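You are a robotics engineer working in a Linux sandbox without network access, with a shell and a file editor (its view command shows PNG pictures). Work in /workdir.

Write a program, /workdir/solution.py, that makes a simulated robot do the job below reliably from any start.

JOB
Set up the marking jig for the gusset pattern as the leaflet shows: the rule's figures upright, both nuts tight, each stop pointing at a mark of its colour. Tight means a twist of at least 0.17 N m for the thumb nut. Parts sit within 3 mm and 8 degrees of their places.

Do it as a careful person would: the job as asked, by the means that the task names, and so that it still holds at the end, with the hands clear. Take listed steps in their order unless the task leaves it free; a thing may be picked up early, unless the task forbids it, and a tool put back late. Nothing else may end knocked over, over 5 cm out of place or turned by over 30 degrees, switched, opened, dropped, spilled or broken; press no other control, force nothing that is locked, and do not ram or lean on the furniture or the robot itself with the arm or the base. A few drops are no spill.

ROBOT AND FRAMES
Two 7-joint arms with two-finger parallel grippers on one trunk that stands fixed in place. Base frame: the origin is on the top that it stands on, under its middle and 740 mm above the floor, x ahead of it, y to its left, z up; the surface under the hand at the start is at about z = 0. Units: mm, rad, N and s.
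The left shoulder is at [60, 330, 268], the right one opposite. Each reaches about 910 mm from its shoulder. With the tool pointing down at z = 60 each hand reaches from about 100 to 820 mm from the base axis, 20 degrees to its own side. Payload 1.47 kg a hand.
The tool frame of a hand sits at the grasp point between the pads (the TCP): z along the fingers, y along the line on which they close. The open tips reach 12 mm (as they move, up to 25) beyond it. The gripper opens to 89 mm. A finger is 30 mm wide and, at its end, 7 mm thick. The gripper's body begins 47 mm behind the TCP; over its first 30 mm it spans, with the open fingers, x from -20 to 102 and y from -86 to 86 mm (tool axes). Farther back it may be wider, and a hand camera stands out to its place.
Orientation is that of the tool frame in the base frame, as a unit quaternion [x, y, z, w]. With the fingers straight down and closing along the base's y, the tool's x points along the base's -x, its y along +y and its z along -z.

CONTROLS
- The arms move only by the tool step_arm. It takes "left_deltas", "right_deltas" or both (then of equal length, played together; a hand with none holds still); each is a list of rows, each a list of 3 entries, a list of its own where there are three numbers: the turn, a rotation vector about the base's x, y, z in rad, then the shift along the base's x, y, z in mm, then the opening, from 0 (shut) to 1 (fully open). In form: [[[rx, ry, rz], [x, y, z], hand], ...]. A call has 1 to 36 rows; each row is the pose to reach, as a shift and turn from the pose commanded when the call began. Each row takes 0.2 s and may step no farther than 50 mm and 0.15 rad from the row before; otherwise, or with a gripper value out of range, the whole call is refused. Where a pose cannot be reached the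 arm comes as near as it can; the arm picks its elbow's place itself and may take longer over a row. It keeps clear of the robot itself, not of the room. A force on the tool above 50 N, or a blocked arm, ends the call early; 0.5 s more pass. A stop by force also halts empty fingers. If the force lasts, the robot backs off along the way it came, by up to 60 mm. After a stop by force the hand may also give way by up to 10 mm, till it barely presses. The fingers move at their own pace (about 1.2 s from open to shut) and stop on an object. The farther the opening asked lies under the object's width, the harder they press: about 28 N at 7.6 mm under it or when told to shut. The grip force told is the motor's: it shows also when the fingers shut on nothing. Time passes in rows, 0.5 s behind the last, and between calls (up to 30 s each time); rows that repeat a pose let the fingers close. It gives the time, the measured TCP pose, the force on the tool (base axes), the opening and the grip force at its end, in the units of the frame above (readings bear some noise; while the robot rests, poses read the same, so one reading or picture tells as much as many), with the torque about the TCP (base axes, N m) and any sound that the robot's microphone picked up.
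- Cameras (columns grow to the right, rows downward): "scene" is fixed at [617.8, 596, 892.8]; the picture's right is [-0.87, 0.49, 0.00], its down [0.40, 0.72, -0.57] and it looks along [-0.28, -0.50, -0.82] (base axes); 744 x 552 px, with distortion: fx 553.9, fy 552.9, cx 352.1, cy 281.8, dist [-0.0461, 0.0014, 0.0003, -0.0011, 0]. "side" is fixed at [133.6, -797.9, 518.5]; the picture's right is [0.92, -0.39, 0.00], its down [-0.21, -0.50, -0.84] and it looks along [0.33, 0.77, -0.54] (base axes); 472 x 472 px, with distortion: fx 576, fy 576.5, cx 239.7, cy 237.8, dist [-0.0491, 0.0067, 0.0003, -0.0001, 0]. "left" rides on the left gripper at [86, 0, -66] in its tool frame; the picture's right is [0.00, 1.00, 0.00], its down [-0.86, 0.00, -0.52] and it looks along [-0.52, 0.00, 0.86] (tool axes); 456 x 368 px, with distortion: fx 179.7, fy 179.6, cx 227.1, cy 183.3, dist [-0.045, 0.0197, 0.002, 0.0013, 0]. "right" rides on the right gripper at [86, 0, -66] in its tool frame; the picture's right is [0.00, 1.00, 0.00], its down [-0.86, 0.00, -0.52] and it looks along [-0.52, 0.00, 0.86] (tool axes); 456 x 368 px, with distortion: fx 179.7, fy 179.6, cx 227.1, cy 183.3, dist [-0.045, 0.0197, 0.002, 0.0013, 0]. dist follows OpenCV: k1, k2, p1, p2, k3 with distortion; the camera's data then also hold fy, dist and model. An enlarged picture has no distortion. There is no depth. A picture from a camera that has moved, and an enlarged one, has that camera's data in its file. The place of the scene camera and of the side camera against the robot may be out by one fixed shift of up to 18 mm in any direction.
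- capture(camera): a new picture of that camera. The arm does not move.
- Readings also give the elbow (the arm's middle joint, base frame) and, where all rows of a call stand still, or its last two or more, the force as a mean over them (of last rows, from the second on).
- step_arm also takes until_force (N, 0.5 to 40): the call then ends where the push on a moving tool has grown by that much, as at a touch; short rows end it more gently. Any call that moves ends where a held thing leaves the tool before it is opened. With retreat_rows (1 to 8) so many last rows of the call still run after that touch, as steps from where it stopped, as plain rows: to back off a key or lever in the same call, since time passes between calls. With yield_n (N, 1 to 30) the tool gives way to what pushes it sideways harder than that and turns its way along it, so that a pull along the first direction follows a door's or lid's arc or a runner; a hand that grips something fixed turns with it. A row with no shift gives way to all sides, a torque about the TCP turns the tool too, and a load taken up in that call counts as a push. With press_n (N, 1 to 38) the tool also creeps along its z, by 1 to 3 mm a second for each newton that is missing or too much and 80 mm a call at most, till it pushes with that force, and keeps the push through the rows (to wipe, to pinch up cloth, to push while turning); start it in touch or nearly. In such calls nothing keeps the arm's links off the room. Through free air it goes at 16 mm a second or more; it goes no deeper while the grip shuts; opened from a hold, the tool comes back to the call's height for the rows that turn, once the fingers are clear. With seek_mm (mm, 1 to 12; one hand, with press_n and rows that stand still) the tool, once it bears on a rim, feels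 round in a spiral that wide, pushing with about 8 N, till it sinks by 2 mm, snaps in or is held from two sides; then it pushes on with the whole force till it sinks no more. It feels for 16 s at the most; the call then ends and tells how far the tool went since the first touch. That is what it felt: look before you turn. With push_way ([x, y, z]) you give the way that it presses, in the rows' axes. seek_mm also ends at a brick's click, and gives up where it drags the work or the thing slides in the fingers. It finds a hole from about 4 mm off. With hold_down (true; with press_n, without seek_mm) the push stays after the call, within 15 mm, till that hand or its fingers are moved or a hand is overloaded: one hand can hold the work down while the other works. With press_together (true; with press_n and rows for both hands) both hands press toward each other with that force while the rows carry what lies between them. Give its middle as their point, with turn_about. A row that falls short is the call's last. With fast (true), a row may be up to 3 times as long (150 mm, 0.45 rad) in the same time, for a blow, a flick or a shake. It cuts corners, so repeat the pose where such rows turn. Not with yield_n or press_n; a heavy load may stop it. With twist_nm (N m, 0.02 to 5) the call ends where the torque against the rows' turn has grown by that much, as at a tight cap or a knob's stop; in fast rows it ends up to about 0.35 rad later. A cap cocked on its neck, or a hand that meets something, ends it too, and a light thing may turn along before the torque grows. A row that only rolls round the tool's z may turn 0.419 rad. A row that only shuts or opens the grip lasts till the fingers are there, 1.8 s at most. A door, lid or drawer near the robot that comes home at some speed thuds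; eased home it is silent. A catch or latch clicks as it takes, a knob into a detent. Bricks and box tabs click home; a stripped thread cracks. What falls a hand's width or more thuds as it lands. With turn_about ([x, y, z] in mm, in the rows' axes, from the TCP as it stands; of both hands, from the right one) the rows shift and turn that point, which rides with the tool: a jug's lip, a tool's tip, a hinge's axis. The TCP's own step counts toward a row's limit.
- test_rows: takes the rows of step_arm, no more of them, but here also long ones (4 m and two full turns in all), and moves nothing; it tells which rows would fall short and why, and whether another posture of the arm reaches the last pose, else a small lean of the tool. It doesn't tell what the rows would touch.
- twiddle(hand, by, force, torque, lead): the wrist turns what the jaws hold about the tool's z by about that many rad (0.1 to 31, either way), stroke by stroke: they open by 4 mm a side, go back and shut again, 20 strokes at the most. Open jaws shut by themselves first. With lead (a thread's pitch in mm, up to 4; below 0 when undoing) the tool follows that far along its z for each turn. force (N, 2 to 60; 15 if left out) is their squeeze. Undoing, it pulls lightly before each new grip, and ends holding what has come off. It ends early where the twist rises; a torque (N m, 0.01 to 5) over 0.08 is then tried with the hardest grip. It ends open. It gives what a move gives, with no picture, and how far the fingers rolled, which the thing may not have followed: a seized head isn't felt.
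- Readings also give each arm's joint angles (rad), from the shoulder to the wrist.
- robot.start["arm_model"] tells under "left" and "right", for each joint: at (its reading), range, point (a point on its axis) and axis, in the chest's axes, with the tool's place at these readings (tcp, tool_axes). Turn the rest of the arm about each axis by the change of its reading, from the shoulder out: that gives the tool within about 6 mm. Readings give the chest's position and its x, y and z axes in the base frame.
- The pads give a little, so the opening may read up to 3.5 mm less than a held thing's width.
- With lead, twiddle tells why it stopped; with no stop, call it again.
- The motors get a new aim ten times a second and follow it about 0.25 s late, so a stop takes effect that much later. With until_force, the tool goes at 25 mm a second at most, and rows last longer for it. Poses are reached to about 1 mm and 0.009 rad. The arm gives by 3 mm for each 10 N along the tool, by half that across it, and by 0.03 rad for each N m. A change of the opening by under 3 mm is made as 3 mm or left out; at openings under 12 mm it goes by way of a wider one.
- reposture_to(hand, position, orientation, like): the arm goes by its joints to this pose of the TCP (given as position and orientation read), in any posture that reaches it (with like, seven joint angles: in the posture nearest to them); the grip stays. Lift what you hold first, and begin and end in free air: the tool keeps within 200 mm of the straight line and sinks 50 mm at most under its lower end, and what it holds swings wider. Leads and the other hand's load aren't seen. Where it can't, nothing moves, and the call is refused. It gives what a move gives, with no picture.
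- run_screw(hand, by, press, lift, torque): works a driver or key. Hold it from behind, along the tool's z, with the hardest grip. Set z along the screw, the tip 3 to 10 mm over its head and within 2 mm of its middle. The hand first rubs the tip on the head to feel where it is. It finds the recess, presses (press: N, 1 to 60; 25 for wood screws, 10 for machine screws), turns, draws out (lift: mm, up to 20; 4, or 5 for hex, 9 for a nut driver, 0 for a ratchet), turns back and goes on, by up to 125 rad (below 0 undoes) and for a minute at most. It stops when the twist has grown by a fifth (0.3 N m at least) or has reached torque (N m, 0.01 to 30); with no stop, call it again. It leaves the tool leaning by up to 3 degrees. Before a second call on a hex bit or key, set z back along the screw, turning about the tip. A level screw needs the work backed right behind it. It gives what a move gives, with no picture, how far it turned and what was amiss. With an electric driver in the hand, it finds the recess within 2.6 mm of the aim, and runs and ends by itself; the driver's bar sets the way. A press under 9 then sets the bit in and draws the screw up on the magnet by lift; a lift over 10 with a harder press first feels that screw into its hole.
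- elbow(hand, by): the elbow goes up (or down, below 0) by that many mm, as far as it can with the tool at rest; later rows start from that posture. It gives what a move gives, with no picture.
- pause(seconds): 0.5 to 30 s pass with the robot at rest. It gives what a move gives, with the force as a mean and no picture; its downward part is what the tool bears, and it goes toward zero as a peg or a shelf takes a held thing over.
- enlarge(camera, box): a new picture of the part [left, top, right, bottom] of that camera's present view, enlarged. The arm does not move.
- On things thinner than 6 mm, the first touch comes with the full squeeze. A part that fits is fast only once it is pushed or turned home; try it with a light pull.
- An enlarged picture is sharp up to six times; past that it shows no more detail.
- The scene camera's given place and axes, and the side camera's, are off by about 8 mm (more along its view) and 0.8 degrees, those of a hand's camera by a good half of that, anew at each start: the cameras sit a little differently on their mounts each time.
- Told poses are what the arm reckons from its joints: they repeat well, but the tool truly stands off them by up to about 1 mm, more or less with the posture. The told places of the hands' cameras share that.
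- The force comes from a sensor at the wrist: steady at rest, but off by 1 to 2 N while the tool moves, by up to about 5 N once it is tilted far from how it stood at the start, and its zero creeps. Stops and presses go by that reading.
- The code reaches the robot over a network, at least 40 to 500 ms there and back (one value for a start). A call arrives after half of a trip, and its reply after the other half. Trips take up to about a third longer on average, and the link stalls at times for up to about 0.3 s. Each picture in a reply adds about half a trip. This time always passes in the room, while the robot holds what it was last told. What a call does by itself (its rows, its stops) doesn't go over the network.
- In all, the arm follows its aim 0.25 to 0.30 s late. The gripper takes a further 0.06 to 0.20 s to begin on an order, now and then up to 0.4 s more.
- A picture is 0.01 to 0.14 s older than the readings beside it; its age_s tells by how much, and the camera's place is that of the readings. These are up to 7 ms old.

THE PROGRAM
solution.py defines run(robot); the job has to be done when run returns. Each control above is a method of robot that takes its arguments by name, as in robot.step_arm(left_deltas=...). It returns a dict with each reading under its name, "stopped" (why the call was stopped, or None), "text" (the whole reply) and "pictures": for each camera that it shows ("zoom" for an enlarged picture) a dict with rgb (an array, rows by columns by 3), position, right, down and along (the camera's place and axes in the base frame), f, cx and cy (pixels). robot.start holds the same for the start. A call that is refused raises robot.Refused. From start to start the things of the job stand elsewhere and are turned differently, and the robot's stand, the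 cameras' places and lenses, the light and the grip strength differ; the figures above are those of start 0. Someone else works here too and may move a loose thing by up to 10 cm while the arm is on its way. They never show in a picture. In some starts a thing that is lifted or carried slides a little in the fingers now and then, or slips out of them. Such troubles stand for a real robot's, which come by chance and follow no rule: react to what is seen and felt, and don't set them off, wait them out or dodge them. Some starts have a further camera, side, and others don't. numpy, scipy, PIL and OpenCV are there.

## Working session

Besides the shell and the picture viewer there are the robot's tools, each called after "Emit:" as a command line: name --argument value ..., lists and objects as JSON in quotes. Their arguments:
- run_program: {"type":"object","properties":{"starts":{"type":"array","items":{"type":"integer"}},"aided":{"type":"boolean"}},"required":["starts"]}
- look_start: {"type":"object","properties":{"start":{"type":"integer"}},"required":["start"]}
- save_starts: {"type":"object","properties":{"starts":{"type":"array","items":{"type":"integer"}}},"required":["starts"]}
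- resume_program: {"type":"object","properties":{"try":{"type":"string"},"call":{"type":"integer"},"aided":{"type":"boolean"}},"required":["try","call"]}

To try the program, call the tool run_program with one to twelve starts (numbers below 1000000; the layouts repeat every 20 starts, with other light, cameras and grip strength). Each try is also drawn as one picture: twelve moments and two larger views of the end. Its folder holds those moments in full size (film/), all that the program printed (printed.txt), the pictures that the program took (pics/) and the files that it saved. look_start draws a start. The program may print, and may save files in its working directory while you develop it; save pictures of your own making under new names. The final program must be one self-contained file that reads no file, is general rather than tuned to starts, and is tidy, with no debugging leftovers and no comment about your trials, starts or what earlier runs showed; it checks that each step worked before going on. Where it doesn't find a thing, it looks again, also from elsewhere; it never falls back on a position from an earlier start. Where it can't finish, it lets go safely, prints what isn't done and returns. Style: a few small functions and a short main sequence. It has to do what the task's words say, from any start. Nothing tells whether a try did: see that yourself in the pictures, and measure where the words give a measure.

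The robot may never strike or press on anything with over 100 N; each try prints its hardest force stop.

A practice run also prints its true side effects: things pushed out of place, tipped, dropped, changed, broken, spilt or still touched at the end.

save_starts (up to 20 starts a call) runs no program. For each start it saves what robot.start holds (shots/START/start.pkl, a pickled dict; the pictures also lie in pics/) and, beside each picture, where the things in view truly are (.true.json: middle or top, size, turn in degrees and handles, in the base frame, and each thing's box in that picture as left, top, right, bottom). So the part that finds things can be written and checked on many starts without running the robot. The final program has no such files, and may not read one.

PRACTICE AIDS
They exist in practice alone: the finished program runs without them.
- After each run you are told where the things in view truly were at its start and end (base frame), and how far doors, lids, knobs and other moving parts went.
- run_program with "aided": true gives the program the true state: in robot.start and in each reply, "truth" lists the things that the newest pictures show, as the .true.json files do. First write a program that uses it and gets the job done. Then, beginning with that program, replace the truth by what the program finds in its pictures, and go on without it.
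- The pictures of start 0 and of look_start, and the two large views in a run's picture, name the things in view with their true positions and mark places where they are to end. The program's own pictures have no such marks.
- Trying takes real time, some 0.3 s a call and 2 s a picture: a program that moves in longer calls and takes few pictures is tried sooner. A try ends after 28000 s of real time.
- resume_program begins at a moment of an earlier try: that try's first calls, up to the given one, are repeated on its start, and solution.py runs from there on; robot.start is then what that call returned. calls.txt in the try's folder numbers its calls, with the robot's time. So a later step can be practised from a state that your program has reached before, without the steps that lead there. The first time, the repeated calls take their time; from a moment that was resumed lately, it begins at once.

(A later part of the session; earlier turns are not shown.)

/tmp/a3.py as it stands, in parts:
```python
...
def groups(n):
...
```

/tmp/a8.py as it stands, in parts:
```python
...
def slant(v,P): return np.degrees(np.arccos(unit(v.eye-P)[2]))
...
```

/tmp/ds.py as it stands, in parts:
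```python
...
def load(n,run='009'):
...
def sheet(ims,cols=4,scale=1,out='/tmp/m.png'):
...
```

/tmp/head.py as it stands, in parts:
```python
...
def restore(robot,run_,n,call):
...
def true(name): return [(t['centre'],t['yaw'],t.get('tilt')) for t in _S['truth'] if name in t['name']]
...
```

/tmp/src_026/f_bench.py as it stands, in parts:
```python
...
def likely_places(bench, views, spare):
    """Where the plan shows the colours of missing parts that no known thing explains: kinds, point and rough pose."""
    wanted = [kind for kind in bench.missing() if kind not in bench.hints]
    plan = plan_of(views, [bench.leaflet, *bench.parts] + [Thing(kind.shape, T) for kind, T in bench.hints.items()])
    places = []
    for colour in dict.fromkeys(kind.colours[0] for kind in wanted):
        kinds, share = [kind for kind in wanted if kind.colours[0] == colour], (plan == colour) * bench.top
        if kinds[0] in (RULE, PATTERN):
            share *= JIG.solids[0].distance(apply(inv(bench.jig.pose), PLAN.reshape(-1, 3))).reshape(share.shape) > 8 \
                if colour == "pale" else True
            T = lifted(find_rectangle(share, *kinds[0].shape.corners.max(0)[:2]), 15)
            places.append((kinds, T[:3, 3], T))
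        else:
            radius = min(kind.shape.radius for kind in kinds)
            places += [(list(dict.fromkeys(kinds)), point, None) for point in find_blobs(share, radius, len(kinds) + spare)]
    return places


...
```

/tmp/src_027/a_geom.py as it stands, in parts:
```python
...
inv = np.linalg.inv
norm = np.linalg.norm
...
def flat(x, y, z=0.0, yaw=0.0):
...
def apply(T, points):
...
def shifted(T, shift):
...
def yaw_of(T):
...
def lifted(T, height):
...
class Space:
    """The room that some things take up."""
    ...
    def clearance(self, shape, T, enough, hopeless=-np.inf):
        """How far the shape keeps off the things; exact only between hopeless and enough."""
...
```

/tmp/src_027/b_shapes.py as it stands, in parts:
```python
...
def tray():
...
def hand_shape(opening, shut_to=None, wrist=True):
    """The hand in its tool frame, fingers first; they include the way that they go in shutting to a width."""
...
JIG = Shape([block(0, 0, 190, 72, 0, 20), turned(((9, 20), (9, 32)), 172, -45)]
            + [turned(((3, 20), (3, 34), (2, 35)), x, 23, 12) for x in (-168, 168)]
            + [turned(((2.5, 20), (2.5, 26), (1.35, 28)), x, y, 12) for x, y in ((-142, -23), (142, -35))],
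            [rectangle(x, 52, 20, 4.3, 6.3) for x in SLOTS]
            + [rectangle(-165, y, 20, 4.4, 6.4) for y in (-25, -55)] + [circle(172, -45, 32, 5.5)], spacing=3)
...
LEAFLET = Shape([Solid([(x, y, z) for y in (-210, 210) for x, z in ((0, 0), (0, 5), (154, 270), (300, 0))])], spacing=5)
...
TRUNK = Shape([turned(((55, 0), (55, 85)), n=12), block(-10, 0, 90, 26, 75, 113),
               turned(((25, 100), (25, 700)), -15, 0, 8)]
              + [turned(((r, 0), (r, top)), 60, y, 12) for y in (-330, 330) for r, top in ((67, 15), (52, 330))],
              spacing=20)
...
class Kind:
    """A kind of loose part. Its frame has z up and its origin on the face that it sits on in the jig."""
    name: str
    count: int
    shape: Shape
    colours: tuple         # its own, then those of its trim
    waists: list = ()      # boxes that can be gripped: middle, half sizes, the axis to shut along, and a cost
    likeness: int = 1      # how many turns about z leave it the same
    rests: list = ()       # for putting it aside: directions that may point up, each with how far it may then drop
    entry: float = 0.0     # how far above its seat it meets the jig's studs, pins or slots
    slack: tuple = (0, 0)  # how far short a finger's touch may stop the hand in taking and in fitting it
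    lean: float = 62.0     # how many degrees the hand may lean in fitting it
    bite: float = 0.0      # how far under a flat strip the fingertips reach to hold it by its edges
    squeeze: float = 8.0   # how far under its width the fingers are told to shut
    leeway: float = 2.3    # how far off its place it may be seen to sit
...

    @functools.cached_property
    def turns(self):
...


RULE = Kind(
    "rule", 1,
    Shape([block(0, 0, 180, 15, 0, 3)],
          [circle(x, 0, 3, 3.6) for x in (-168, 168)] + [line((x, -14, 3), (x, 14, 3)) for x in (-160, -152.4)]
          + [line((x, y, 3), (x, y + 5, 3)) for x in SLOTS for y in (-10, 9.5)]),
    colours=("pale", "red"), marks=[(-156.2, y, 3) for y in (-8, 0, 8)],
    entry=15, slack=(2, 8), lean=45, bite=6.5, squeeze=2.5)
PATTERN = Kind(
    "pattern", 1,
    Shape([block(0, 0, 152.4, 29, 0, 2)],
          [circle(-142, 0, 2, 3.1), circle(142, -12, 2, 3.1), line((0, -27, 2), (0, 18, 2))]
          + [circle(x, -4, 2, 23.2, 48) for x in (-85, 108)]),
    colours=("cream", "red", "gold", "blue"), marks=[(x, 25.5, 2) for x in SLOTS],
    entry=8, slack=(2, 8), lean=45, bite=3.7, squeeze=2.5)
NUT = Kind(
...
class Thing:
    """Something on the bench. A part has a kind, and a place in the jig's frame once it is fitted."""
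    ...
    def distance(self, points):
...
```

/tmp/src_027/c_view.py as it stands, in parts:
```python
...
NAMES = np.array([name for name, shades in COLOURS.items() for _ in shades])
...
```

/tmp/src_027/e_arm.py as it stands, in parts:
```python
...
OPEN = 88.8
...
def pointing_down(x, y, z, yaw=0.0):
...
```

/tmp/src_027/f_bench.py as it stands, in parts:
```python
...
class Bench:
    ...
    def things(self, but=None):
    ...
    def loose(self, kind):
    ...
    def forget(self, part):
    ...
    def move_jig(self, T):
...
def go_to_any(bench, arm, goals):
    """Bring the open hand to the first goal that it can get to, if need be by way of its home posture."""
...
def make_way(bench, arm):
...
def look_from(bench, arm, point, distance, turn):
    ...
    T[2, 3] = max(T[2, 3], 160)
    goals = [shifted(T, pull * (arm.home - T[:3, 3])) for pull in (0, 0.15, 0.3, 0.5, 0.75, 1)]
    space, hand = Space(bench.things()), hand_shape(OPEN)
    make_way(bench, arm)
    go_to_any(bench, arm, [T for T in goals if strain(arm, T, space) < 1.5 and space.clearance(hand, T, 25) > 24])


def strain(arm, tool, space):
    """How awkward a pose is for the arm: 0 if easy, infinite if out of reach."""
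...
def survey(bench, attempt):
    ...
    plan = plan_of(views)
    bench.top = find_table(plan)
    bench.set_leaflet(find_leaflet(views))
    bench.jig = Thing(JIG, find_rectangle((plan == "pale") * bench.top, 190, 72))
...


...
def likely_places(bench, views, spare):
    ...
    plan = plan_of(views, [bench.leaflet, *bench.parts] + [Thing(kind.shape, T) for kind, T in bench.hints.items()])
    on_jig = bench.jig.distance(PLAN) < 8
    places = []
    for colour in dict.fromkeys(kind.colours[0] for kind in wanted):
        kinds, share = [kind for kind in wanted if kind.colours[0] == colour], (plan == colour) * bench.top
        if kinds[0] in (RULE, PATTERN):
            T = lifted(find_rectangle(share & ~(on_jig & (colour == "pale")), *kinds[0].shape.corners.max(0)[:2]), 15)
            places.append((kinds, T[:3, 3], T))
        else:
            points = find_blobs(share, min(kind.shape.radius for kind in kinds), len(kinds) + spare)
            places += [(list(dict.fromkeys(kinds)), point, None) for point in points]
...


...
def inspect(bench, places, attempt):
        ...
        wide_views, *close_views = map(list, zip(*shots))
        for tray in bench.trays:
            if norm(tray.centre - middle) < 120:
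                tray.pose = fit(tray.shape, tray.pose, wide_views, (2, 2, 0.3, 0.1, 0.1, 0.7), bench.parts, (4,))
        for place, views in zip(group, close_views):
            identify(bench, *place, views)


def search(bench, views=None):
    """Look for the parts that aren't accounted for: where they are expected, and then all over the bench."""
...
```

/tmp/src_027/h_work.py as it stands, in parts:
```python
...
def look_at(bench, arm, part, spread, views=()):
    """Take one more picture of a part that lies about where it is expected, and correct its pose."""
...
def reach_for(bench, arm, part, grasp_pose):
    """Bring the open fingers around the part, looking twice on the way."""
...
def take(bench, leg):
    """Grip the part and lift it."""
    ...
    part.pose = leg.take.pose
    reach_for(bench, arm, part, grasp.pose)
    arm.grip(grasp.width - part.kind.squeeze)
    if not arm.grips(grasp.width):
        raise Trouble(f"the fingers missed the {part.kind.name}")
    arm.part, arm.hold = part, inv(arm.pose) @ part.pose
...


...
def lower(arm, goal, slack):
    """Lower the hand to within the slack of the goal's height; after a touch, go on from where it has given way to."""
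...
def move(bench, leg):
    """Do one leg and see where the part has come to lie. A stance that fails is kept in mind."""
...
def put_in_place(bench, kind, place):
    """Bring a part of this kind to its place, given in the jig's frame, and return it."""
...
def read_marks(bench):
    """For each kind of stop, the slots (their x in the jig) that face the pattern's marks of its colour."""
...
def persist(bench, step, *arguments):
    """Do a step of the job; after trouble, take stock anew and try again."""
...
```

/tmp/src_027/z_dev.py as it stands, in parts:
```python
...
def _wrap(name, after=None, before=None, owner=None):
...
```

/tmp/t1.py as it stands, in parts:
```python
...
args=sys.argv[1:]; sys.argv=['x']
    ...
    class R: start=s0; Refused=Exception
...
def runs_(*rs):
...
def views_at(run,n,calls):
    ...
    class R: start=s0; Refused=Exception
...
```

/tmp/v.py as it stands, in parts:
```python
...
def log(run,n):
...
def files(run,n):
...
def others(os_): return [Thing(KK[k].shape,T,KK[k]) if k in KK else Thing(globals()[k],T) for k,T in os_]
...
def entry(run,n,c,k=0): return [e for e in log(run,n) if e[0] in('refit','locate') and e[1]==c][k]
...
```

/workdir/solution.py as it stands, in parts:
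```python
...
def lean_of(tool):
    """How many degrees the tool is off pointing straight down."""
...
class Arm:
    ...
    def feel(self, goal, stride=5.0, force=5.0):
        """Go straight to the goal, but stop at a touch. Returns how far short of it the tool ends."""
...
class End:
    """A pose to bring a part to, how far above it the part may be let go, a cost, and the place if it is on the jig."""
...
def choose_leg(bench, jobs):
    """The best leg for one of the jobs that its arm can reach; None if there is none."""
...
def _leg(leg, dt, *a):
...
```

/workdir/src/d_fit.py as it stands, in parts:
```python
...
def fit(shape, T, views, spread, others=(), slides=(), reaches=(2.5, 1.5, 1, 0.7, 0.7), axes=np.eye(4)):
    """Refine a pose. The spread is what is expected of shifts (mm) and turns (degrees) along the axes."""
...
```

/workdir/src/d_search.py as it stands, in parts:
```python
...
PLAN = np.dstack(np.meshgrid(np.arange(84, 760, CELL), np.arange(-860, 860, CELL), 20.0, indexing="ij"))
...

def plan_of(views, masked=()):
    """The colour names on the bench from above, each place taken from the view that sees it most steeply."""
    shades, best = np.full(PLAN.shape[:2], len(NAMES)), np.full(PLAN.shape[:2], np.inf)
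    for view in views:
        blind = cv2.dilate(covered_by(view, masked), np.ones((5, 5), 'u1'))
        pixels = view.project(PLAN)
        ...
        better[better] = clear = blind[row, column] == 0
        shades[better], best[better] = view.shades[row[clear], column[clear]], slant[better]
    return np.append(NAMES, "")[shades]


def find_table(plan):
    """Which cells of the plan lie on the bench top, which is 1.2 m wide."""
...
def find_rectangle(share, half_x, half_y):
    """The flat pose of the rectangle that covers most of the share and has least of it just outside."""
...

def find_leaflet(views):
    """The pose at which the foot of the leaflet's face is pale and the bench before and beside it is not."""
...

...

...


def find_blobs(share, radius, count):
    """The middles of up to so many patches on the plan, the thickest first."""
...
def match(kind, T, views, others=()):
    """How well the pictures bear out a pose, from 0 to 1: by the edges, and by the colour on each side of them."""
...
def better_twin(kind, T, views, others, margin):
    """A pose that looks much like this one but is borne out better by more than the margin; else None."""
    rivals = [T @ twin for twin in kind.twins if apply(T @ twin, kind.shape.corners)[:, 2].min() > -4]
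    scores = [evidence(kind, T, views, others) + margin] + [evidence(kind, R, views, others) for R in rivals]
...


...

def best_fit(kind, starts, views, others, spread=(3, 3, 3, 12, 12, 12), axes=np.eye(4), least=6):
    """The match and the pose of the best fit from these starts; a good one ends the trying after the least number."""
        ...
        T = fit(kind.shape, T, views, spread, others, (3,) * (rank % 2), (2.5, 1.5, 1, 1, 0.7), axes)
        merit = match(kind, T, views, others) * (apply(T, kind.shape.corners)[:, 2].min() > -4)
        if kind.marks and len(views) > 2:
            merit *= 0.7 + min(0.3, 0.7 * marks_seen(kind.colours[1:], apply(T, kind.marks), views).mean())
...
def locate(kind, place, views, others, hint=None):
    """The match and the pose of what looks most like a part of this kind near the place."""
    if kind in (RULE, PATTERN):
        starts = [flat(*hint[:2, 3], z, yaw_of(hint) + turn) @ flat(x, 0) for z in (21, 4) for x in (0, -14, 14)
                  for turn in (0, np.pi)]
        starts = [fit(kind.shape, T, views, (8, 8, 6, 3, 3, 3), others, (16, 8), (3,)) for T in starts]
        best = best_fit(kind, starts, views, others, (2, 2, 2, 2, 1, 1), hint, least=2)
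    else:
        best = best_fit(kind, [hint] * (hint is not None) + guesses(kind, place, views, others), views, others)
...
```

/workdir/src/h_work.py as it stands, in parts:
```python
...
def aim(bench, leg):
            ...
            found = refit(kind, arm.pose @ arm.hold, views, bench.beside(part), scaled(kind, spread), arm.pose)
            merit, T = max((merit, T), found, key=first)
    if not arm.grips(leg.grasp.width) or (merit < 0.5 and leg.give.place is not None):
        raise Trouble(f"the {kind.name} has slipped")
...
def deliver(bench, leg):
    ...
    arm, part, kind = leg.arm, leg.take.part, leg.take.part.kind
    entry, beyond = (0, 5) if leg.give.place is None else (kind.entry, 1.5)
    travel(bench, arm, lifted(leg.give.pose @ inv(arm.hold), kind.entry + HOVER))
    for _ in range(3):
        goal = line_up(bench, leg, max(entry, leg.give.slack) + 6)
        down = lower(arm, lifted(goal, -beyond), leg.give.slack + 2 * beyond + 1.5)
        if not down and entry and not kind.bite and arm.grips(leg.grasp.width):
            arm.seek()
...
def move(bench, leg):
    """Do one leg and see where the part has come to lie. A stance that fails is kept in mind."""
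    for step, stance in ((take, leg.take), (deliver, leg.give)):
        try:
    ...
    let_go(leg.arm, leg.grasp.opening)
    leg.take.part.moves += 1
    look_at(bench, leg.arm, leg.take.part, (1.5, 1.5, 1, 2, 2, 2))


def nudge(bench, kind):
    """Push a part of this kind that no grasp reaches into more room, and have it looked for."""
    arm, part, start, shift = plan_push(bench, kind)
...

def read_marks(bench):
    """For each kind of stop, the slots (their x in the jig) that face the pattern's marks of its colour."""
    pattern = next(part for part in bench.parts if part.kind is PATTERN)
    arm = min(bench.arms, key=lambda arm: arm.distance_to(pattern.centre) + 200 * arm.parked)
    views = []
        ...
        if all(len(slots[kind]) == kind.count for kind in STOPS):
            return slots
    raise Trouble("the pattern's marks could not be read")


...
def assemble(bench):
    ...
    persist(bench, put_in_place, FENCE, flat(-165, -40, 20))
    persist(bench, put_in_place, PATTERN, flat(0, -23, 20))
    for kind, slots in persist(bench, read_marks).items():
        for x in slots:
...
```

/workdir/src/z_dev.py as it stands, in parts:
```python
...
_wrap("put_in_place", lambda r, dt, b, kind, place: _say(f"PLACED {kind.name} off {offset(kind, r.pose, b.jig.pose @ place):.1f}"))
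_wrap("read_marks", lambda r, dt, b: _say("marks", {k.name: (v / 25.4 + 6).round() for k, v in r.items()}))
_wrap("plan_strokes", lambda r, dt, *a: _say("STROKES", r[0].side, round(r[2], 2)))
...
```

View /tmp/m.png

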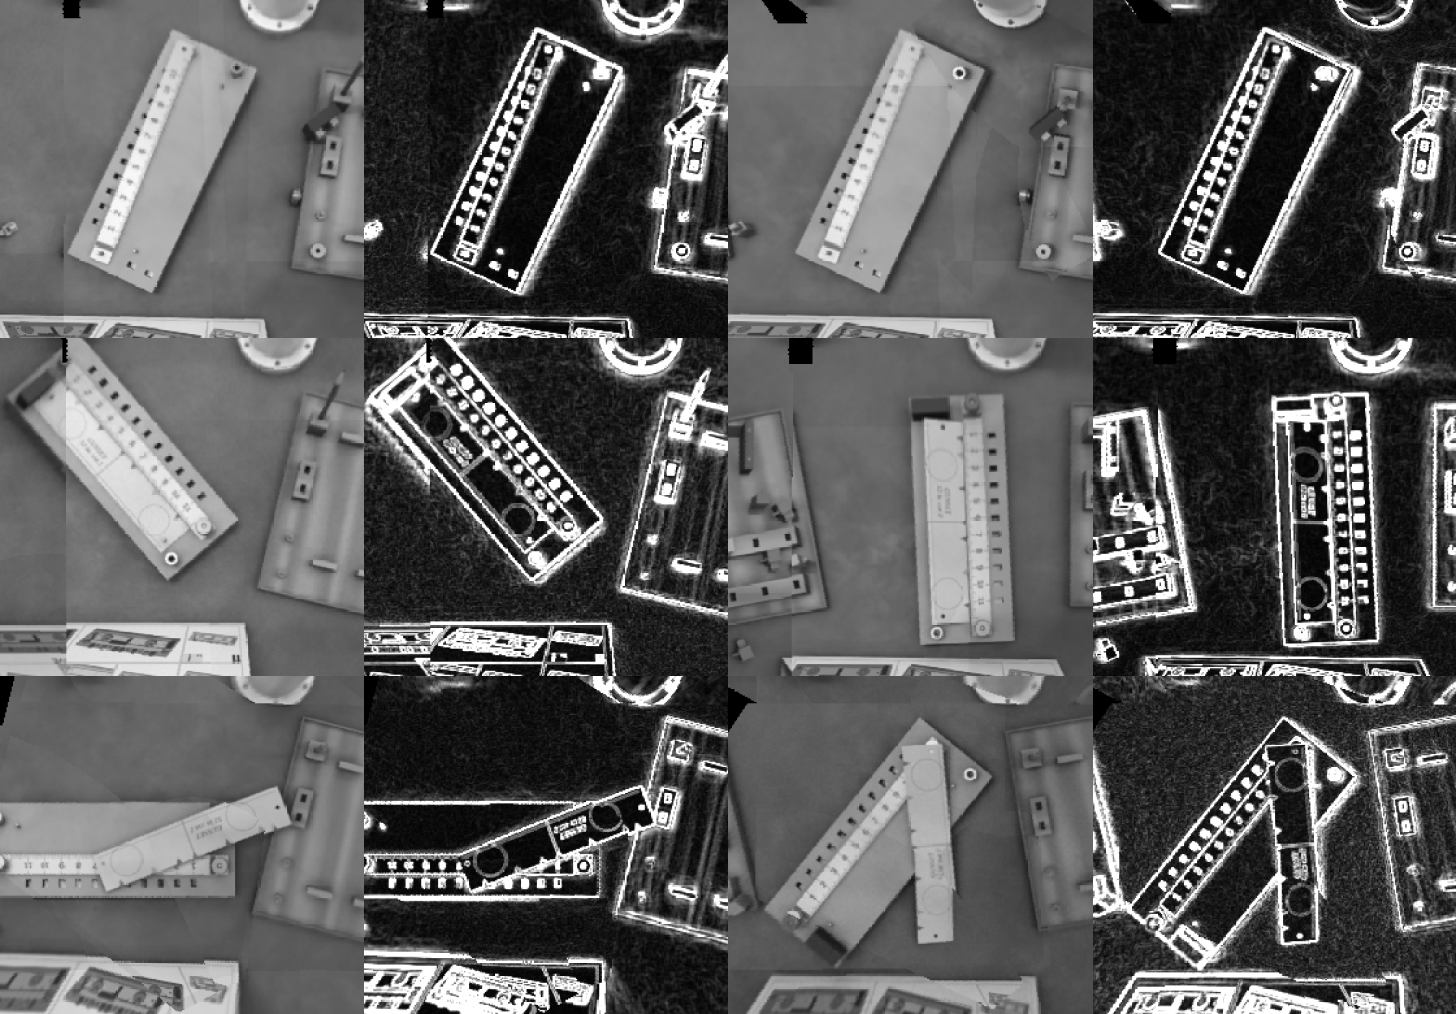

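```bash
cd /workdir; export OMP_NUM_THREADS=1 OPENBLAS_NUM_THREADS=1; python - <<'E'
import sys; sys.path.insert(0,'/tmp'); from sub import sub
sub('d_search.py','''def plan_of(views, masked=()):
    """The colour names on the bench from above, each place taken from the view that sees it most steeply."""
    shades, best = np.full(PLAN.shape[:2], len(NAMES)), np.full(PLAN.shape[:2], np.inf)
    for view in views:
''','''def from_above(views, images, masked, unseen):
    """What the views' images show at each cell of the plan, taken from the view that sees the cell most steeply."""
    values, best = np.full(PLAN.shape[:2], unseen), np.full(PLAN.shape[:2], np.inf)
    for view, image in zip(views, images):
''')
sub('d_search.py','''        shades[better], best[better] = view.shades[row[clear], column[clear]], slant[better]
    return np.append(NAMES, "")[shades]
''','''        values[better], best[better] = image[row[clear], column[clear]], slant[better]
    return values


def plan_of(views, masked=()):
    """The names of the colours on the bench."""
    return np.append(NAMES, "")[from_above(views, [view.shades for view in views], masked, len(NAMES))]


def bare_jig(jig, views):
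    """The cells of the plan that show the jig and not the rule, which is as pale but brighter."""
    light = from_above(views, [(view.smooth / view.grey).mean(2) for view in views], (), 0.0)
    on_jig = jig.distance(PLAN) < 8
    return on_jig & (light < 1.08 * np.median(light[on_jig]))
''')
sub('f_bench.py','''    on_jig = bench.jig.distance(PLAN) < 8
    places = []
''','''    plan[bare_jig(bench.jig, views) & (plan == "pale")] = ""
    places = []
''')
sub('f_bench.py','''find_rectangle(share & ~(on_jig & (colour == "pale")), *kinds''','''find_rectangle(share, *kinds''')
sub('d_search.py','''def best_fit(kind''','''def sunk(shape, T, others):
    """Whether a part at this pose would reach into the bench, or have its middle under the face of a board."""
    middle = apply(T, shape.centre) + 3 * Z
    under = any(o.shape.solids[0].distance(apply(inv(o.pose), middle)) < 0 for o in others if not o.kind)
    return under or apply(T, shape.corners)[:, 2].min() < -4


def best_fit(kind''')
sub('d_search.py','''        merit = match(kind, T, views, others) * (apply(T, kind.shape.corners)[:, 2].min() > -4)
''','''        merit = 0 if sunk(kind.shape, T, others) else match(kind, T, views, others)
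''')
sub('d_search.py','''if apply(T @ twin, kind.shape.corners)[:, 2].min() > -4]''','''if not sunk(kind.shape, T @ twin, others)]''')
sub('f_bench.py','''    goals = [shifted(T, pull * (arm.home - T[:3, 3])) for pull in (0, 0.15, 0.3, 0.5, 0.75, 1)]
    space, hand = Space(bench.things()), hand_shape(OPEN)
    make_way(bench, arm)
    go_to_any(bench, arm, [T for T in goals if strain(arm, T, space) < 1.5 and space.clearance(hand, T, 25) > 24])
''','''    space, hand = Space(bench.things()), hand_shape(OPEN)
    goals = [shifted(T, pull * (arm.home - T[:3, 3])) for pull in (0, 0.15, 0.3, 0.5, 0.75, 1)]
    goals = [T for T in goals if strain(arm, T, space) < 1.5 and space.clearance(hand, T, 25) > 24]
    make_way(bench, arm)
    go_to_any(bench, arm, [*goals, pointing_down(*arm.home, np.pi)])
''')
sub('f_bench.py','''        for tray in bench.trays:
            if norm(tray.centre - middle) < 120:
                tray.pose = fit(tray.shape, tray.pose, wide_views, (2, 2, 0.3, 0.1, 0.1, 0.7), bench.parts, (4,))
''','''        for board in (bench.jig, *bench.trays):
            if norm(board.centre - middle) < 120:
                board.pose = fit(board.shape, board.pose, wide_views, (2, 2, 0.3, 0.1, 0.1, 0.7), bench.parts, (4,))
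        bench.move_jig(bench.jig.pose)
''')
sub('b_shapes.py','''    lean: float = 62.0 ''','''    release: float = -1.5  # down to what height over its seat it is lowered, unless something touches first
    lean: float = 62.0 ''')
sub('b_shapes.py','''    entry=15, slack=(2, 8), lean=45, bite=6.5, squeeze=2.5)''','''    entry=15, slack=(2, 8), release=8, lean=45, bite=6.5, squeeze=2.5, leeway=5)''')
sub('b_shapes.py','''    entry=8, slack=(2, 8), lean=45, bite=3.7, squeeze=2.5)''','''    entry=8, slack=(2, 8), lean=45, bite=3.7, squeeze=2.5, leeway=4)''')
sub('h_work.py','''    entry, beyond = (0, 5) if leg.give.place is None else (kind.entry, 1.5)
''','''    entry, release, play = (0, -5, 6.5) if leg.give.place is None else (kind.entry, kind.release, 3)
''')
sub('h_work.py','''        down = lower(arm, lifted(goal, -beyond), leg.give.slack + 2 * beyond + 1.5)
''','''        down = lower(arm, lifted(goal, release), leg.give.slack + play - release)
''')
sub('h_work.py','''            merit, T = max((merit, T), found, key=first)
''','''            merit, T = found if found[0] > merit + 0.04 else (merit, T)
''')
sub('h_work.py','''    """Do one leg and see where the part has come to lie. A stance that fails is kept in mind."""
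''','''    """Do one leg and see where the part has come to lie, a strip from all sides. A stance that fails is noted."""
    part = leg.take.part
''')
sub('h_work.py','''    leg.take.part.moves += 1
    look_at(bench, leg.arm, leg.take.part, (1.5, 1.5, 1, 2, 2, 2))
''','''    part.moves += 1
    if part.kind.bite:
        bench.forget(part)
    else:
        look_at(bench, leg.arm, part, (1.5, 1.5, 1, 2, 2, 2))
''')
sub('h_work.py','''def read_marks(bench):
    """For each kind of stop, the slots (their x in the jig) that face the pattern's marks of its colour."""
    pattern = next(part for part in bench.parts if part.kind is PATTERN)
''','''def lay_pattern(bench):
    """Fit the pattern; returns for each kind of stop the slots (their x in the jig) that face its marks."""
    pattern = put_in_place(bench, PATTERN, flat(0, -23, 20))
''')
sub('h_work.py','''            return slots
    raise''','''            return slots
    bench.forget(pattern)
    raise''')
sub('h_work.py','''    persist(bench, put_in_place, PATTERN, flat(0, -23, 20))
    for kind, slots in persist(bench, read_marks).items():''','''    for kind, slots in persist(bench, lay_pattern).items():''')
sub('z_dev.py','''_wrap("read_marks"''','''_wrap("lay_pattern"''')
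E
cat /tmp/hd.py /tmp/strips.py - > /tmp/t1.py <<'E'
def tiles_at(run,n,end):
    global SIDE
    ids=[k for k in files(run,n) if k<=end][-8:]; out=[]
    for k in ids:
        j=json.load(open(files(run,n)[k][:-4]+'.json')); SIDE=j['position'][1]<0; out+=views_at(run,n,[k])
    return out
ims=[]
for run,n,end in (('027',62,238),('027',62,358),('027',62,394),('027',71,654),('027',71,768),('027',71,891),('027',63,530),('027',75,464),('027',77,450),('027',72,275),('027',72,554)):
    vs=tiles_at(run,n,end); st=[e for e in log(run,n) if e[0]=='state' and e[1]<=end][-1]; s=st[2][1:]
    jig=Thing(JIG,s[2][1]); plan=plan_of(vs,[Thing(LEAFLET,s[3][1])]); plan[bare_jig(jig,vs)&(plan=='pale')]=''
    share=(plan=='pale')*st[3]; T=find_rectangle(share,180,15); R=inv(jig.pose)@T
    print(run,n,end,R[:2,3].round(),np.degrees(yaw_of(R)).round())
    ims.append(np.dstack([share[0:260,330:660]*255]*3).astype('u1'))
sheet(ims,4,1)
e=entry('027',62,220); vs=[view('027',62,m) for m in e[4]]
m,F=locate(RULE,e[3],vs,others(e[5]),e[6]); print(m,apply(F,RULE.shape.centre),np.degrees(yaw_of(F)))
E
python /tmp/t1.py
```

```text
027 62 238 [ 0. 35.] 3.0
027 62 358 [ 0. 35.] 3.0
027 62 394 [127. -56.] 0.0
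027 71 654 [-2. 23.] -0.0
027 71 768 [614. -29.] 51.0
027 71 891 [15. 25.] -1.0
027 63 530 [-12.  24.] -0.0
027 75 464 [-331.  399.] -177.0
027 77 450 [-42.  24.] -1.0
027 72 275 [27. 24.] -180.0
027 72 554 [27. 24.] -2.0
0.6924553840242883 [319.46246139 123.30072825  30.1836953 ] 156.2629226002524
```

View /tmp/m.png

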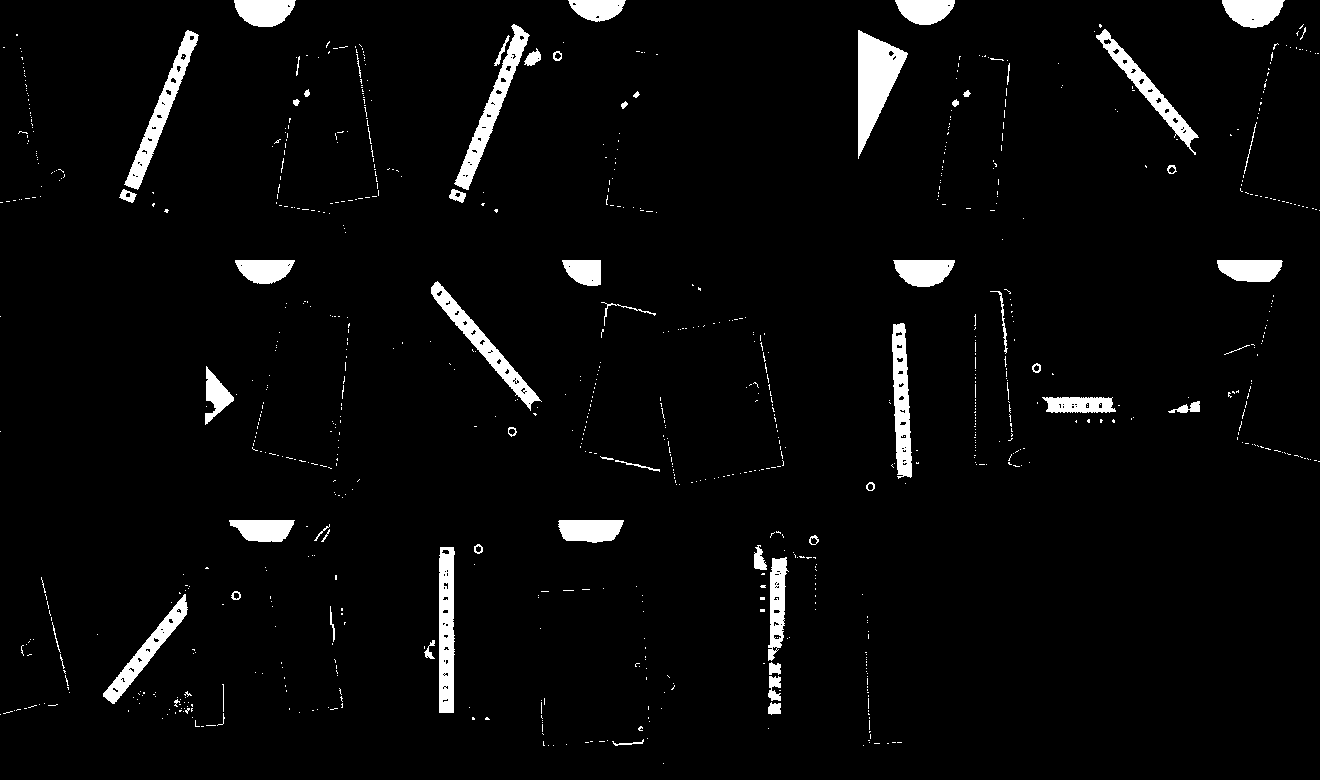

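```bash
cd /workdir; export OMP_NUM_THREADS=1 OPENBLAS_NUM_THREADS=1; python - <<'E'
import sys; sys.path.insert(0,'/tmp'); from sub import sub
sub('d_search.py','''def bare_jig(jig, views):
    """The cells of the plan that show the jig and not the rule, which is as pale but brighter."""
    light = from_above(views, [(view.smooth / view.grey).mean(2) for view in views], (), 0.0)
    on_jig = jig.distance(PLAN) < 8
    return on_jig & (light < 1.08 * np.median(light[on_jig]))


''','')
sub('d_search.py','''def find_leaflet(views):''','''def find_strip(kind, views, others, region):
    """The rough pose of the pattern or the rule in a region of the plan. The rule is brighter than the pale jig."""
    share = region & (plan_of(views, [o for o in others if o.kind or o.shape is LEAFLET]) == kind.colours[0])
    for jig in (other for other in others if other.shape is JIG and kind is RULE):
        light = from_above(views, [(view.smooth / view.grey).mean(2) for view in views], (), 0.0)
        on_jig = share & (jig.distance(PLAN) < 8)
        share &= ~on_jig | (light > 1.08 * np.median(np.append(light[on_jig], 0)))
    return lifted(find_rectangle(share, *kind.shape.corners.max(0)[:2]), 15)


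def find_leaflet(views):''')
sub('d_search.py','''        starts = [flat(*hint[:2, 3], z, yaw_of(hint) + turn) @ flat(x, 0) for z in (21, 4) for x in (0, -14, 14)
                  for turn in (0, np.pi)]
        starts = [fit(kind.shape, T, views, (8, 8, 6, 3, 3, 3), others, (16, 8), (3,)) for T in starts]
        best = best_fit(kind, starts, views, others, (2, 2, 2, 2, 1, 1), hint, least=2)
''','''        best = 0, hint
        for rough in (hint, find_strip(kind, views, others, norm(PLAN - place, axis=2) < 280)):
            starts = [flat(*rough[:2, 3], z, yaw_of(rough) + turn) @ flat(x, 0)
                      for z, x, turn in itertools.product((21, 4), (0, -14, 14), (0, np.pi))]
            starts = [fit(kind.shape, T, views, (8, 8, 6, 3, 3, 3), others, (16, 8), (3,)) for T in starts]
            best = max(best, best_fit(kind, starts, views, others, (2, 2, 2, 2, 1, 1), rough, least=2), key=first)
''')
sub('f_bench.py','''    plan[bare_jig(bench.jig, views) & (plan == "pale")] = ""
''','')
sub('f_bench.py','''        kinds, share = [kind for kind in wanted if kind.colours[0] == colour], (plan == colour) * bench.top
        if kinds[0] in (RULE, PATTERN):
            T = lifted(find_rectangle(share, *kinds[0].shape.corners.max(0)[:2]), 15)
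            places.append((kinds, T[:3, 3], T))
        else:
            points = find_blobs(share, min''','''        kinds = [kind for kind in wanted if kind.colours[0] == colour]
        if kinds[0] in (RULE, PATTERN):
            T = find_strip(kinds[0], views, bench.things(), bench.top)
            places.append((kinds, T[:3, 3], T))
        else:
            points = find_blobs((plan == colour) & bench.top, min''')
sub('f_bench.py','''    bench.top = find_table(plan)
''','''    bench.top = find_table(plan) & (TRUNK.distance(PLAN) > 8)
''')
E
awk 'length>120{print FILENAME": "FNR}' src/[a-h]*.py
cat /tmp/hd.py /tmp/strips.py - > /tmp/t1.py <<'E'
for run,n in runs_(args[0]):
    lines=[l for l in open(f'/workdir/runs/{run}_start{n}/dev.txt') if '   locate ' in l]
    es=[e for e in log(run,n) if e[0]=='locate']
    for l,e in zip(lines,es):
        if e[2] in('rule','pattern'):
            k=KK[e[2]]; vs=[view(run,n,m) for m in e[4]]; t=time.process_time()
            m,F=locate(k,e[3],vs,others(e[5]),e[6]); c=apply(F,k.shape.centre)
            mm=re.search(r'err \[(.*?)\] tyaw (\S+) ttilt (\S+)',l)
            tr=apply(e[-1][1],k.shape.centre)-np.array(mm[1].split(),float) if mm else None
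            if abs(m-e[-1][0])>0.04 or m<0.78 or tr is None or norm(c-tr)>2.5 or e[1]>160: print(n,e[1],e[2],f'{e[-1][0]:.2f}->{m:.2f}',c.round(1),f'yaw{np.degrees(yaw_of(F)):.1f} up{np.degrees(np.arccos(F[2,2].clip(-1,1))):.1f}', (c-tr).round(1) if mm else '', mm and mm.groups()[1:], f'{time.process_time()-t:.1f}s')
E
(python /tmp/t1.py 026 > /tmp/o1.txt &  python /tmp/t1.py 027 > /tmp/o2.txt; wait); cat /tmp/o1.txt /tmp/o2.txt
```

```text
src/f_bench.py: 259
40 79 pattern 0.74->0.76 [425.9 448.4  20.5] yaw-8.1 up0.7 [ 1.   0.4 -1.5] ('-9.0', '0') 4.1s
44 79 pattern 0.82->0.76 [333.9 435.2  22.1] yaw5.6 up1.0 [1.9 0.2 0.1] ('5.0', '0') 4.5s
47 450 pattern 0.82->0.82 [281.8 193.1  22. ] yaw18.2 up0.0 [-1.1  0.1 -0. ] ('18.0', '0') 4.2s
47 953 pattern 0.85->0.85 [282.1 193.   22.2] yaw18.2 up0.0 [-0.9 -0.   0.2] ('18.0', '0') 2.7s
47 1230 pattern 0.84->0.83 [281.9 193.   22.4] yaw18.2 up0.0 [-1.  -0.   0.4] ('18.0', '0') 2.7s
47 1604 pattern 0.82->0.84 [282.1 193.   22.4] yaw18.2 up0.0 [-0.8  0.   0.4] ('18.0', '0') 2.9s
54 80 pattern 0.74->0.74 [376.6 564.   22.5] yaw1.5 up0.0 [0.6 0.  0.5] ('2.0', '0') 4.6s
55 514 pattern 0.88->0.88 [336.6 492.2  22.5] yaw-14.1 up0.0 [-2.4  0.2  0.5] ('-14.0', '0') 2.9s
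55 599 pattern 0.88->0.88 [336.7 492.   22.6] yaw-14.1 up0.0 [-2.3  0.   0.6] ('-14.0', '0') 2.8s
59 79 pattern 0.82->0.77 [324.4 541.2  22.3] yaw12.9 up0.9 [1.4 0.2 0.4] ('13.0', '0') 4.4s
62 220 rule 0.91->0.85 [317.6 119.4  21.5] yaw158.1 up0.0 [-0.3  0.5 -0.5] ('158.0', '0') 2.8s
62 310 rule 0.02->0.22 [ 93.2 370.8  19.9] yaw130.4 up0.0  None 3.6s
62 310 pattern 0.84->0.84 [362.8 541.7  22.6] yaw-8.9 up0.0 [-1.2  0.7  0.6] ('-9.0', '0') 2.6s
62 346 rule 0.07->0.44 [244.1 147.3  19.9] yaw157.8 up0.0  None 4.1s
62 460 rule 0.02->0.22 [ 81.8 388.2  27.7] yaw129.7 up0.0  None 3.5s
62 460 pattern 0.84->0.83 [362.7 541.7  22.5] yaw-8.9 up0.0 [-1.3  0.7  0.5] ('-9.0', '0') 2.6s
62 517 rule 0.12->0.52 [295.7 128.2  21.7] yaw158.1 up0.0  None 4.1s
62 637 rule 0.01->0.21 [ 77.1 389.   18.5] yaw129.7 up0.0  None 3.4s
62 637 pattern 0.82->0.80 [362.7 542.   22.2] yaw-8.8 up0.0 [-1.3  1.   0.3] ('-9.0', '0') 4.0s
62 668 rule 0.15->0.19 [ 282.5 -561.3   13.9] yaw-16.1 up0.0  None 3.5s
63 167 rule 0.84->0.84 [335.9 520.2  22.4] yaw-0.4 up0.0 [-0.1 -0.8 -0.6] ('0.0', '0') 3.3s
67 185 rule 0.83->0.83 [ 323.9 -178.6   21.6] yaw169.1 up0.0 [-1.2  0.4 -0.5] ('169.0', '0') 2.6s
71 83 pattern 0.80->0.81 [351.6 499.6  24.7] yaw-13.2 up0.0 [-0.4 -1.4  2.7] ('-13.0', '0') 4.5s
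71 714 pattern 0.02->0.04 [350.4 505.4  16.3] yaw-13.1 up0.0  None 4.4s
71 750 pattern 0.85->0.85 [280.2  70.5  21.2] yaw40.8 up0.0 [-0.8 -1.5  0.2] ('41.0', '0') 2.2s
71 825 pattern 0.03->0.04 [226.  606.2  11.5] yaw55.0 up0.0  None 4.1s
71 873 pattern 0.83->0.83 [279.4  69.6  22.3] yaw40.7 up0.0 [-1.6 -2.4  1.3] ('41.0', '0') 2.9s
71 951 pattern 0.04->0.04 [351.4 508.9  16.7] yaw-13.5 up0.0  None 4.4s
71 1000 pattern 0.83->0.83 [280.   70.1  21.7] yaw40.7 up0.0 [-1.  -1.9  0.7] ('41.0', '0') 3.1s
75 452 pattern 0.18->0.42 [338.1 195.6  29.3] yaw-72.1 up0.0  None 4.0s
75 488 pattern 0.79->0.79 [332.9 194.9  36.5] yaw-69.0 up4.5 [-0.1  1.  -0.5] ('-69.0', '5') 4.4s
77 437 pattern 0.26->0.69 [341.3 213.3  23.3] yaw-176.7 up8.7 [-1.8  0.3  0.3] ('-177.0', '9') 4.2s
77 474 pattern 0.72->0.72 [341.6 212.7  21.3] yaw-176.4 up8.2 [-1.4 -0.2 -1.7] ('-177.0', '9') 4.2s
78 79 pattern 0.77->0.76 [401.3 599.   22.3] yaw-6.2 up0.0 [ 0.3 -0.9  0.4] ('-6.0', '0') 3.8s
```

```bash
cd /workdir; /tmp/g.sh 027 67 140 190 200; cat /tmp/head.py; cat /tmp/x.py | head -30; sed -n 255,262p src/f_bench.py
```

```text
[141 271] grip 27.5 -> 30.0 17.5N F[-1.3 -0.3 1.5] at [306.5 118.2 39.8] q[1.1 -0.1 -0.4 2.8 -0.1 0.4 -2.1]
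[145 280] see rule m0.89 d[-1.1 0.4 -0.4] a0.2 [324. -179.5 58.9] yaw168.4 up0.1 | err [1. -0.5 -0.6] tyaw 168.0 tt 0
[145 280] jig d[0.4 -0.1 0.1] a0.08
[147 283] see rule m0.93 d[0. 0. 0.1] a0.1 [325.1 -179.7 41.3] yaw168.8 up0.3 | err [1.1 0.3 -0.2] tyaw 169.0 tt 0
[147 283] jig d[-0.3 0. -0.2] a0.01
[148 287] touch r14 [325.5, -180.0, 45.0] [-0.9, -0.5, 1.1] 
[149 288] feel short 7.7 at [325.5 -180. 45. ] F[-1. -0.7 0.9]
[150 290] grip 41.0 -> 41.2 0.1N F[-1. -0.5 0.7] at [325.5 -180. 45. ] q[1.2 0.6 -0.2 1.8 0.1 0.8 0.8]
[153 294] see rule m0.88 d[-0.4 0.3 1.3] a0.8 [324.4 -179.4 21.2] yaw168.8 up0.8 | err [-0.5 0.6 0.7] tyaw 169.0 tt 0
[155 294] LEG rule left from [324.4 -179.4 21.2] yaw168.8 up0.8 w30.0/41 gc10.0 lean39>40 str 0.3 0.3 tight 0.4 0.0 SEAT [324.8 -179.7 19.9] yaw168.8 up0.0 0.2s
[158 298] see rule m0.85 d[0.7 0.2 1.2] a0.1 [325.1 -179.2 22.5] yaw168.8 up0.7 | err [0.1 0.8 2. ] tyaw 169.0 tt 0
[160 303] see rule m0.86 d[-0.5 -0.1 0.1] a0.2 [324.6 -179.3 22.6] yaw168.8 up0.5 | err [-0.4 0.7 2.1] tyaw 169.0 tt 0
[162 309] grip 27.5 -> 29.6 17.0N F[-1.2 -1. 0.8] at [320.3 -178.4 50.4] q[1.6 0.5 -0.4 2.1 -1. 0.4 2. ]
[163 310] stop step_arm left stopped in row 3 (left hand): the held thing left the tool; the commanded pose is now the measured one [318.6, -179.0, 60.2] [-0.8, -0.6, 0.5] 
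[164 311] feel short 35.3 at [318.7 -179. 60.2] F[-1. -0.8 0.6]
[164 311] TROUBLE in take the rule did not come up
[165 312] grip 41.0 -> 40.8 0.1N F[-0.9 -0.9 0.5] at [318.7 -179. 60.2] q[1.6 0.5 -0.4 2.1 -1. 0.5 2. ]
[173 328] elbow right q[-0.3 -0.5 -0.5 2.3 -0.2 1.3 0.2] [-36. -325.1 550. ]
[185 344] locate rule at [323. -180. 26.] m0.83 [323.8 -178.6 20.1] yaw169.0 up0.0 0.9s | err [-1.2 0.4 -0.4] tyaw 169.0 tt 0
[185 344] searched; missing [] leaflet [565.1 -202.1 0. ] yaw1.5 up0.0 trays ['[3.017e+02 1.362e+02 1.000e-01] yaw18.0 up0.0', '[378.2 -502.3 0. ] yaw6.8 up0.0']
[185 344] PLACED rule off 2.0
[187 344] LEG nut right from [448. 101.2 12.8] yaw164.6 up0.0 w24.0/35 gc-0.0 lean0>0 str 0.0 0.0 tight 0.3 0.0 SEAT [489.6 -212.3 28.8] yaw-86.2 up0.0 1.4s
[190 355] see nut m0.92 d[-0.9 0.2 0.3] a0.1 [447.2 101.5 13.1] yaw164.7 up0.0 
# experiment harness: resume with the bench restored from a run's log
import os, pickle
exec("".join(open('/workdir/src/'+f).read() for f in sorted(os.listdir('/workdir/src')) if f.endswith('.py')))
_full_run=run
KK={k.name:k for k in KINDS}
def restore(robot,run_,n,call):
    import json
    LOG=pickle.load(open(f'/workdir/runs/{run_}_start{n}/log.pkl','rb'))
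    s0=[e for e in LOG if e[0]=='start']
    s0=s0[0][1] if s0 else pickle.load(open(f'/workdir/shots/{n%20}/start.pkl','rb'))
    spy=_Spy(robot); now=dict(robot.start); spy.start=s0; _S['n']=call
    b=Bench(spy); st=[e for e in LOG if e[0]=='state' and e[1]<=call][-1]; s=st[2]; b.top=st[3]
    s=s[(run_ if "run_" in dir() else run)>"025":]; b.jig=Thing(JIG,s[2][1]); b.set_leaflet(s[3][1]); b.trays=[Thing(LEFT_TRAY,s[4][1]),Thing(RIGHT_TRAY,s[5][1])]
    b.parts=[Thing(KK[k].shape,T,KK[k],pl) for k,T,pl in s[6:]]
    vs=[m for e in LOG if e[0]=='locate' for m in e[4]]
    for arm in b.arms:
        m=max(vs,key=lambda m:m['tool'][1,3]*arm.outward); arm.mount,arm.grey=m['mount'],m['grey']
        arm.settle(); arm.asked=min(arm.opening,OPEN); arm.parked=abs(arm.pose[1,3])>590 and arm.pose[2,3]>270
    return b
def true(name): return [(t['centre'],t['yaw'],t.get('tilt')) for t in _S['truth'] if name in t['name']]
def run(robot):
    try: experiment(robot)
    except Exception: _say(_tb.format_exc()); raise
    finally: _pk.dump(_LOG, open("log.pkl", "wb"))
def experiment(robot):
    b=restore(robot,'023',23,284); arm=b.arms[1]
    def yaw():
        v=arm.zoom(np.array([194,274,30.]),30); return true('nut')[0][1]
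    start=arm.pose@flat(0,0,0,-2.6)
    start[:3,3]=(194,274,52.3)
    def roll(by,step,**k):
        n=int(abs(by)/step); arm.reply=arm.ask("step_arm",**arm.deltas([arm.pose@flat(0,0,0,by*(i+1)/n) for i in range(n)]),**k)
        r=arm.reply; y0=yaw_of(arm.pose); arm.pose=arm.measured()
        return bool(r['stopped']), round(np.degrees(y0-yaw_of(arm.pose)),1), float(arm.reading('moment')[2])
    arm.play(rows_between(arm.pose,start,5)); arm.grip(10); print('gripped',yaw())
    for k in range(26):
        print('step',k,roll(0.08 if k<6 else 0.04,0.02),round(np.degrees(yaw_of(arm.pose)),1),yaw(),flush=True)
    arm.grip(36); print('open',yaw())
    for tq in (0.05,0.08,0.11,0.14,0.17,0.2):
        arm.play(rows_between(arm.pose,start,5)); arm.grip(10); y=yaw()
        r=roll(-0.2,0.01,twist_nm=tq); arm.grip(36); print('loosen',tq,y,r,yaw(),flush=True)
    for tq in (0.05,0.1,0.15,0.2,0.25):
        arm.play(rows_between(arm.pose,start,5)); arm.grip(10); y=yaw()
        r=roll(0.7,0.02,twist_nm=tq); arm.grip(36); print('tighten',tq,y,r,yaw(),flush=True)
        if kinds[0] in (RULE, PATTERN):
            T = find_strip(kinds[0], views, bench.things(), bench.top)
            places.append((kinds, T[:3, 3], T))
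        else:
            points = find_blobs((plan == colour) & bench.top, min(kind.shape.radius for kind in kinds), len(kinds) + spare)
            places += [(list(dict.fromkeys(kinds)), point, None) for point in points]
    return places
```

```bash
cd /workdir; export OMP_NUM_THREADS=1 OPENBLAS_NUM_THREADS=1; python - <<'E'
import sys; sys.path.insert(0,'/tmp'); from sub import sub
sub('f_bench.py','''            points = find_blobs((plan == colour) & bench.top, min(kind.shape.radius for kind in kinds), len(kinds) + spare)
''','''            radius = min(kind.shape.radius for kind in kinds)
            points = find_blobs((plan == colour) & bench.top, radius, len(kinds) + spare)
''')
sub('h_work.py','''    reach_for(bench, arm, part, grasp.pose)
''','''    reach_for(bench, arm, part, grasp.pose)
    if part.kind.bite and lean_of(grasp.pose) > 20:  # the pads' corners have to come right down beside the strip
        arm.feel(lifted(arm.pose, -4), 0.7, 2)
''')
E
cat > /tmp/x.py <<'E'
def experiment(robot):
    b=restore(robot,'027',60,136)
    rule=b.loose(RULE)[0]
    for k,(x,yaw) in enumerate(((250,-90),(240,-80),(250,-100),(245,-90))):
        rule=b.loose(RULE)[0]
        leg=choose_leg(b,[(rule,[End(flat(x,20,0,np.radians(yaw)),8)])])
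        _leg(leg,0)
        try: move(b,leg)
        except Trouble as t: print(t)
        search(b); print(k,true('rule'))
    put_in_place(b,RULE,flat(0,23,20)); print(true('rule'))
E
grep -n "LEG" runs/027_start60/dev.txt | head -1; cat /tmp/head.py /tmp/x.py > solution.py
```

```text
29:[ 133    205] LEG rule left from [414.1 371.2  21.2] yaw-8.5 up0.0 w30.0/41 gc0.0 lean0>0 str 0.1 0.1 tight 0.3 0.8 SEAT [423.5  20.3  20. ] yaw-90.0 up0.0 0.2s
```

```bash
cd /workdir; sed -i "s/restore(robot,'027',60,136)/restore(robot,'027',60,133)/" /tmp/x.py; cat /tmp/head.py /tmp/x.py > solution.py; sed -n 130,134p runs/027_start60/calls.txt
```

```text
130 204.1 s elbow
131 205.2 s pause
132 205.2 s test_rows
133 205.4 s test_rows
134 205.5 s test_rows
```

Emit:
resume_program --try "027_start60" --call 133 --aided true

```text
start 60: the program ran to its end; ended at 485 s after 181 calls; force stops 0; side effects: none; picture: runs/028_start60/film.png
truly, at the start (base frame, mm): marking jig middle [400.0, 20.0, 18.0], turned -90.0 degrees; gusset pattern middle [425.0, 448.0, 22.0], turned -9.0 degrees; inch rule middle [414.0, 371.0, 23.0], turned -9.0 degrees; end fence middle [385.0, 315.0, 24.0], turned -99.0 degrees; short pencil middle [296.0, 328.0, 61.0], turned -99.0 degrees; try square middle [253.0, -263.0, 17.0], turned -127.0 degrees; brass weight middle [250.0, -348.0, 25.0], turned -103.0 degrees; brass weight middle [347.0, -285.0, 25.0], turned -66.0 degrees; red notch stop middle [413.0, -289.0, 25.0], turned -93.0 degrees; yellow notch stop middle [519.0, -257.0, 23.0], turned -72.0 degrees; red notch stop middle [514.0, -400.0, 21.0], turned 177.0 degrees; blue notch stop middle [416.0, -239.0, 25.0], turned -93.0 degrees; red notch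 stop middle [489.0, -293.0, 25.0], turned -93.0 degrees; yellow notch stop middle [441.0, -369.0, 15.0], turned 145.0 degrees; blue notch stop middle [524.0, -343.0, 23.0], turned 143.0 degrees; thumb nut middle [474.0, 301.0, 20.0], turned -99.0 degrees
truly, at the end (base frame, mm): marking jig middle [400.0, 20.0, 18.0], turned -90.0 degrees; gusset pattern middle [425.0, 448.0, 22.0], turned -9.0 degrees; inch rule middle [423.0, 20.0, 22.0], turned -90.0 degrees; end fence middle [385.0, 315.0, 24.0], turned -99.0 degrees; short pencil middle [296.0, 328.0, 61.0], turned -99.0 degrees; try square middle [253.0, -263.0, 17.0], turned -127.0 degrees; brass weight middle [250.0, -348.0, 25.0], turned -103.0 degrees; brass weight middle [347.0, -285.0, 25.0], turned -66.0 degrees; red notch stop middle [413.0, -289.0, 25.0], turned -93.0 degrees; yellow notch stop middle [519.0, -257.0, 23.0], turned -72.0 degrees; red notch stop middle [514.0, -400.0, 21.0], turned 177.0 degrees; blue notch stop middle [416.0, -239.0, 25.0], turned -93.0 degrees; red notch stop middle [489.0, -293.0, 25.0], turned -93.0 degrees; yellow notch stop middle [441.0, -369.0, 15.0], turned 145.0 degrees; blue notch stop middle [524.0, -343.0, 23.0], turned 143.0 degrees; thumb nut middle [474.0, 301.0, 20.0], turned -99.0 degrees
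0 [([249.0, 20.0, 2.0], -90.0, 0)]
1 [([240.0, 18.0, 2.0], -80.0, 0)]
2 [([249.0, 19.0, 2.0], -100.0, 0)]
3 [([245.0, 19.0, 2.0], -90.0, 0)]
[([423.0, 20.0, 22.0], -90.0, 0)]
```

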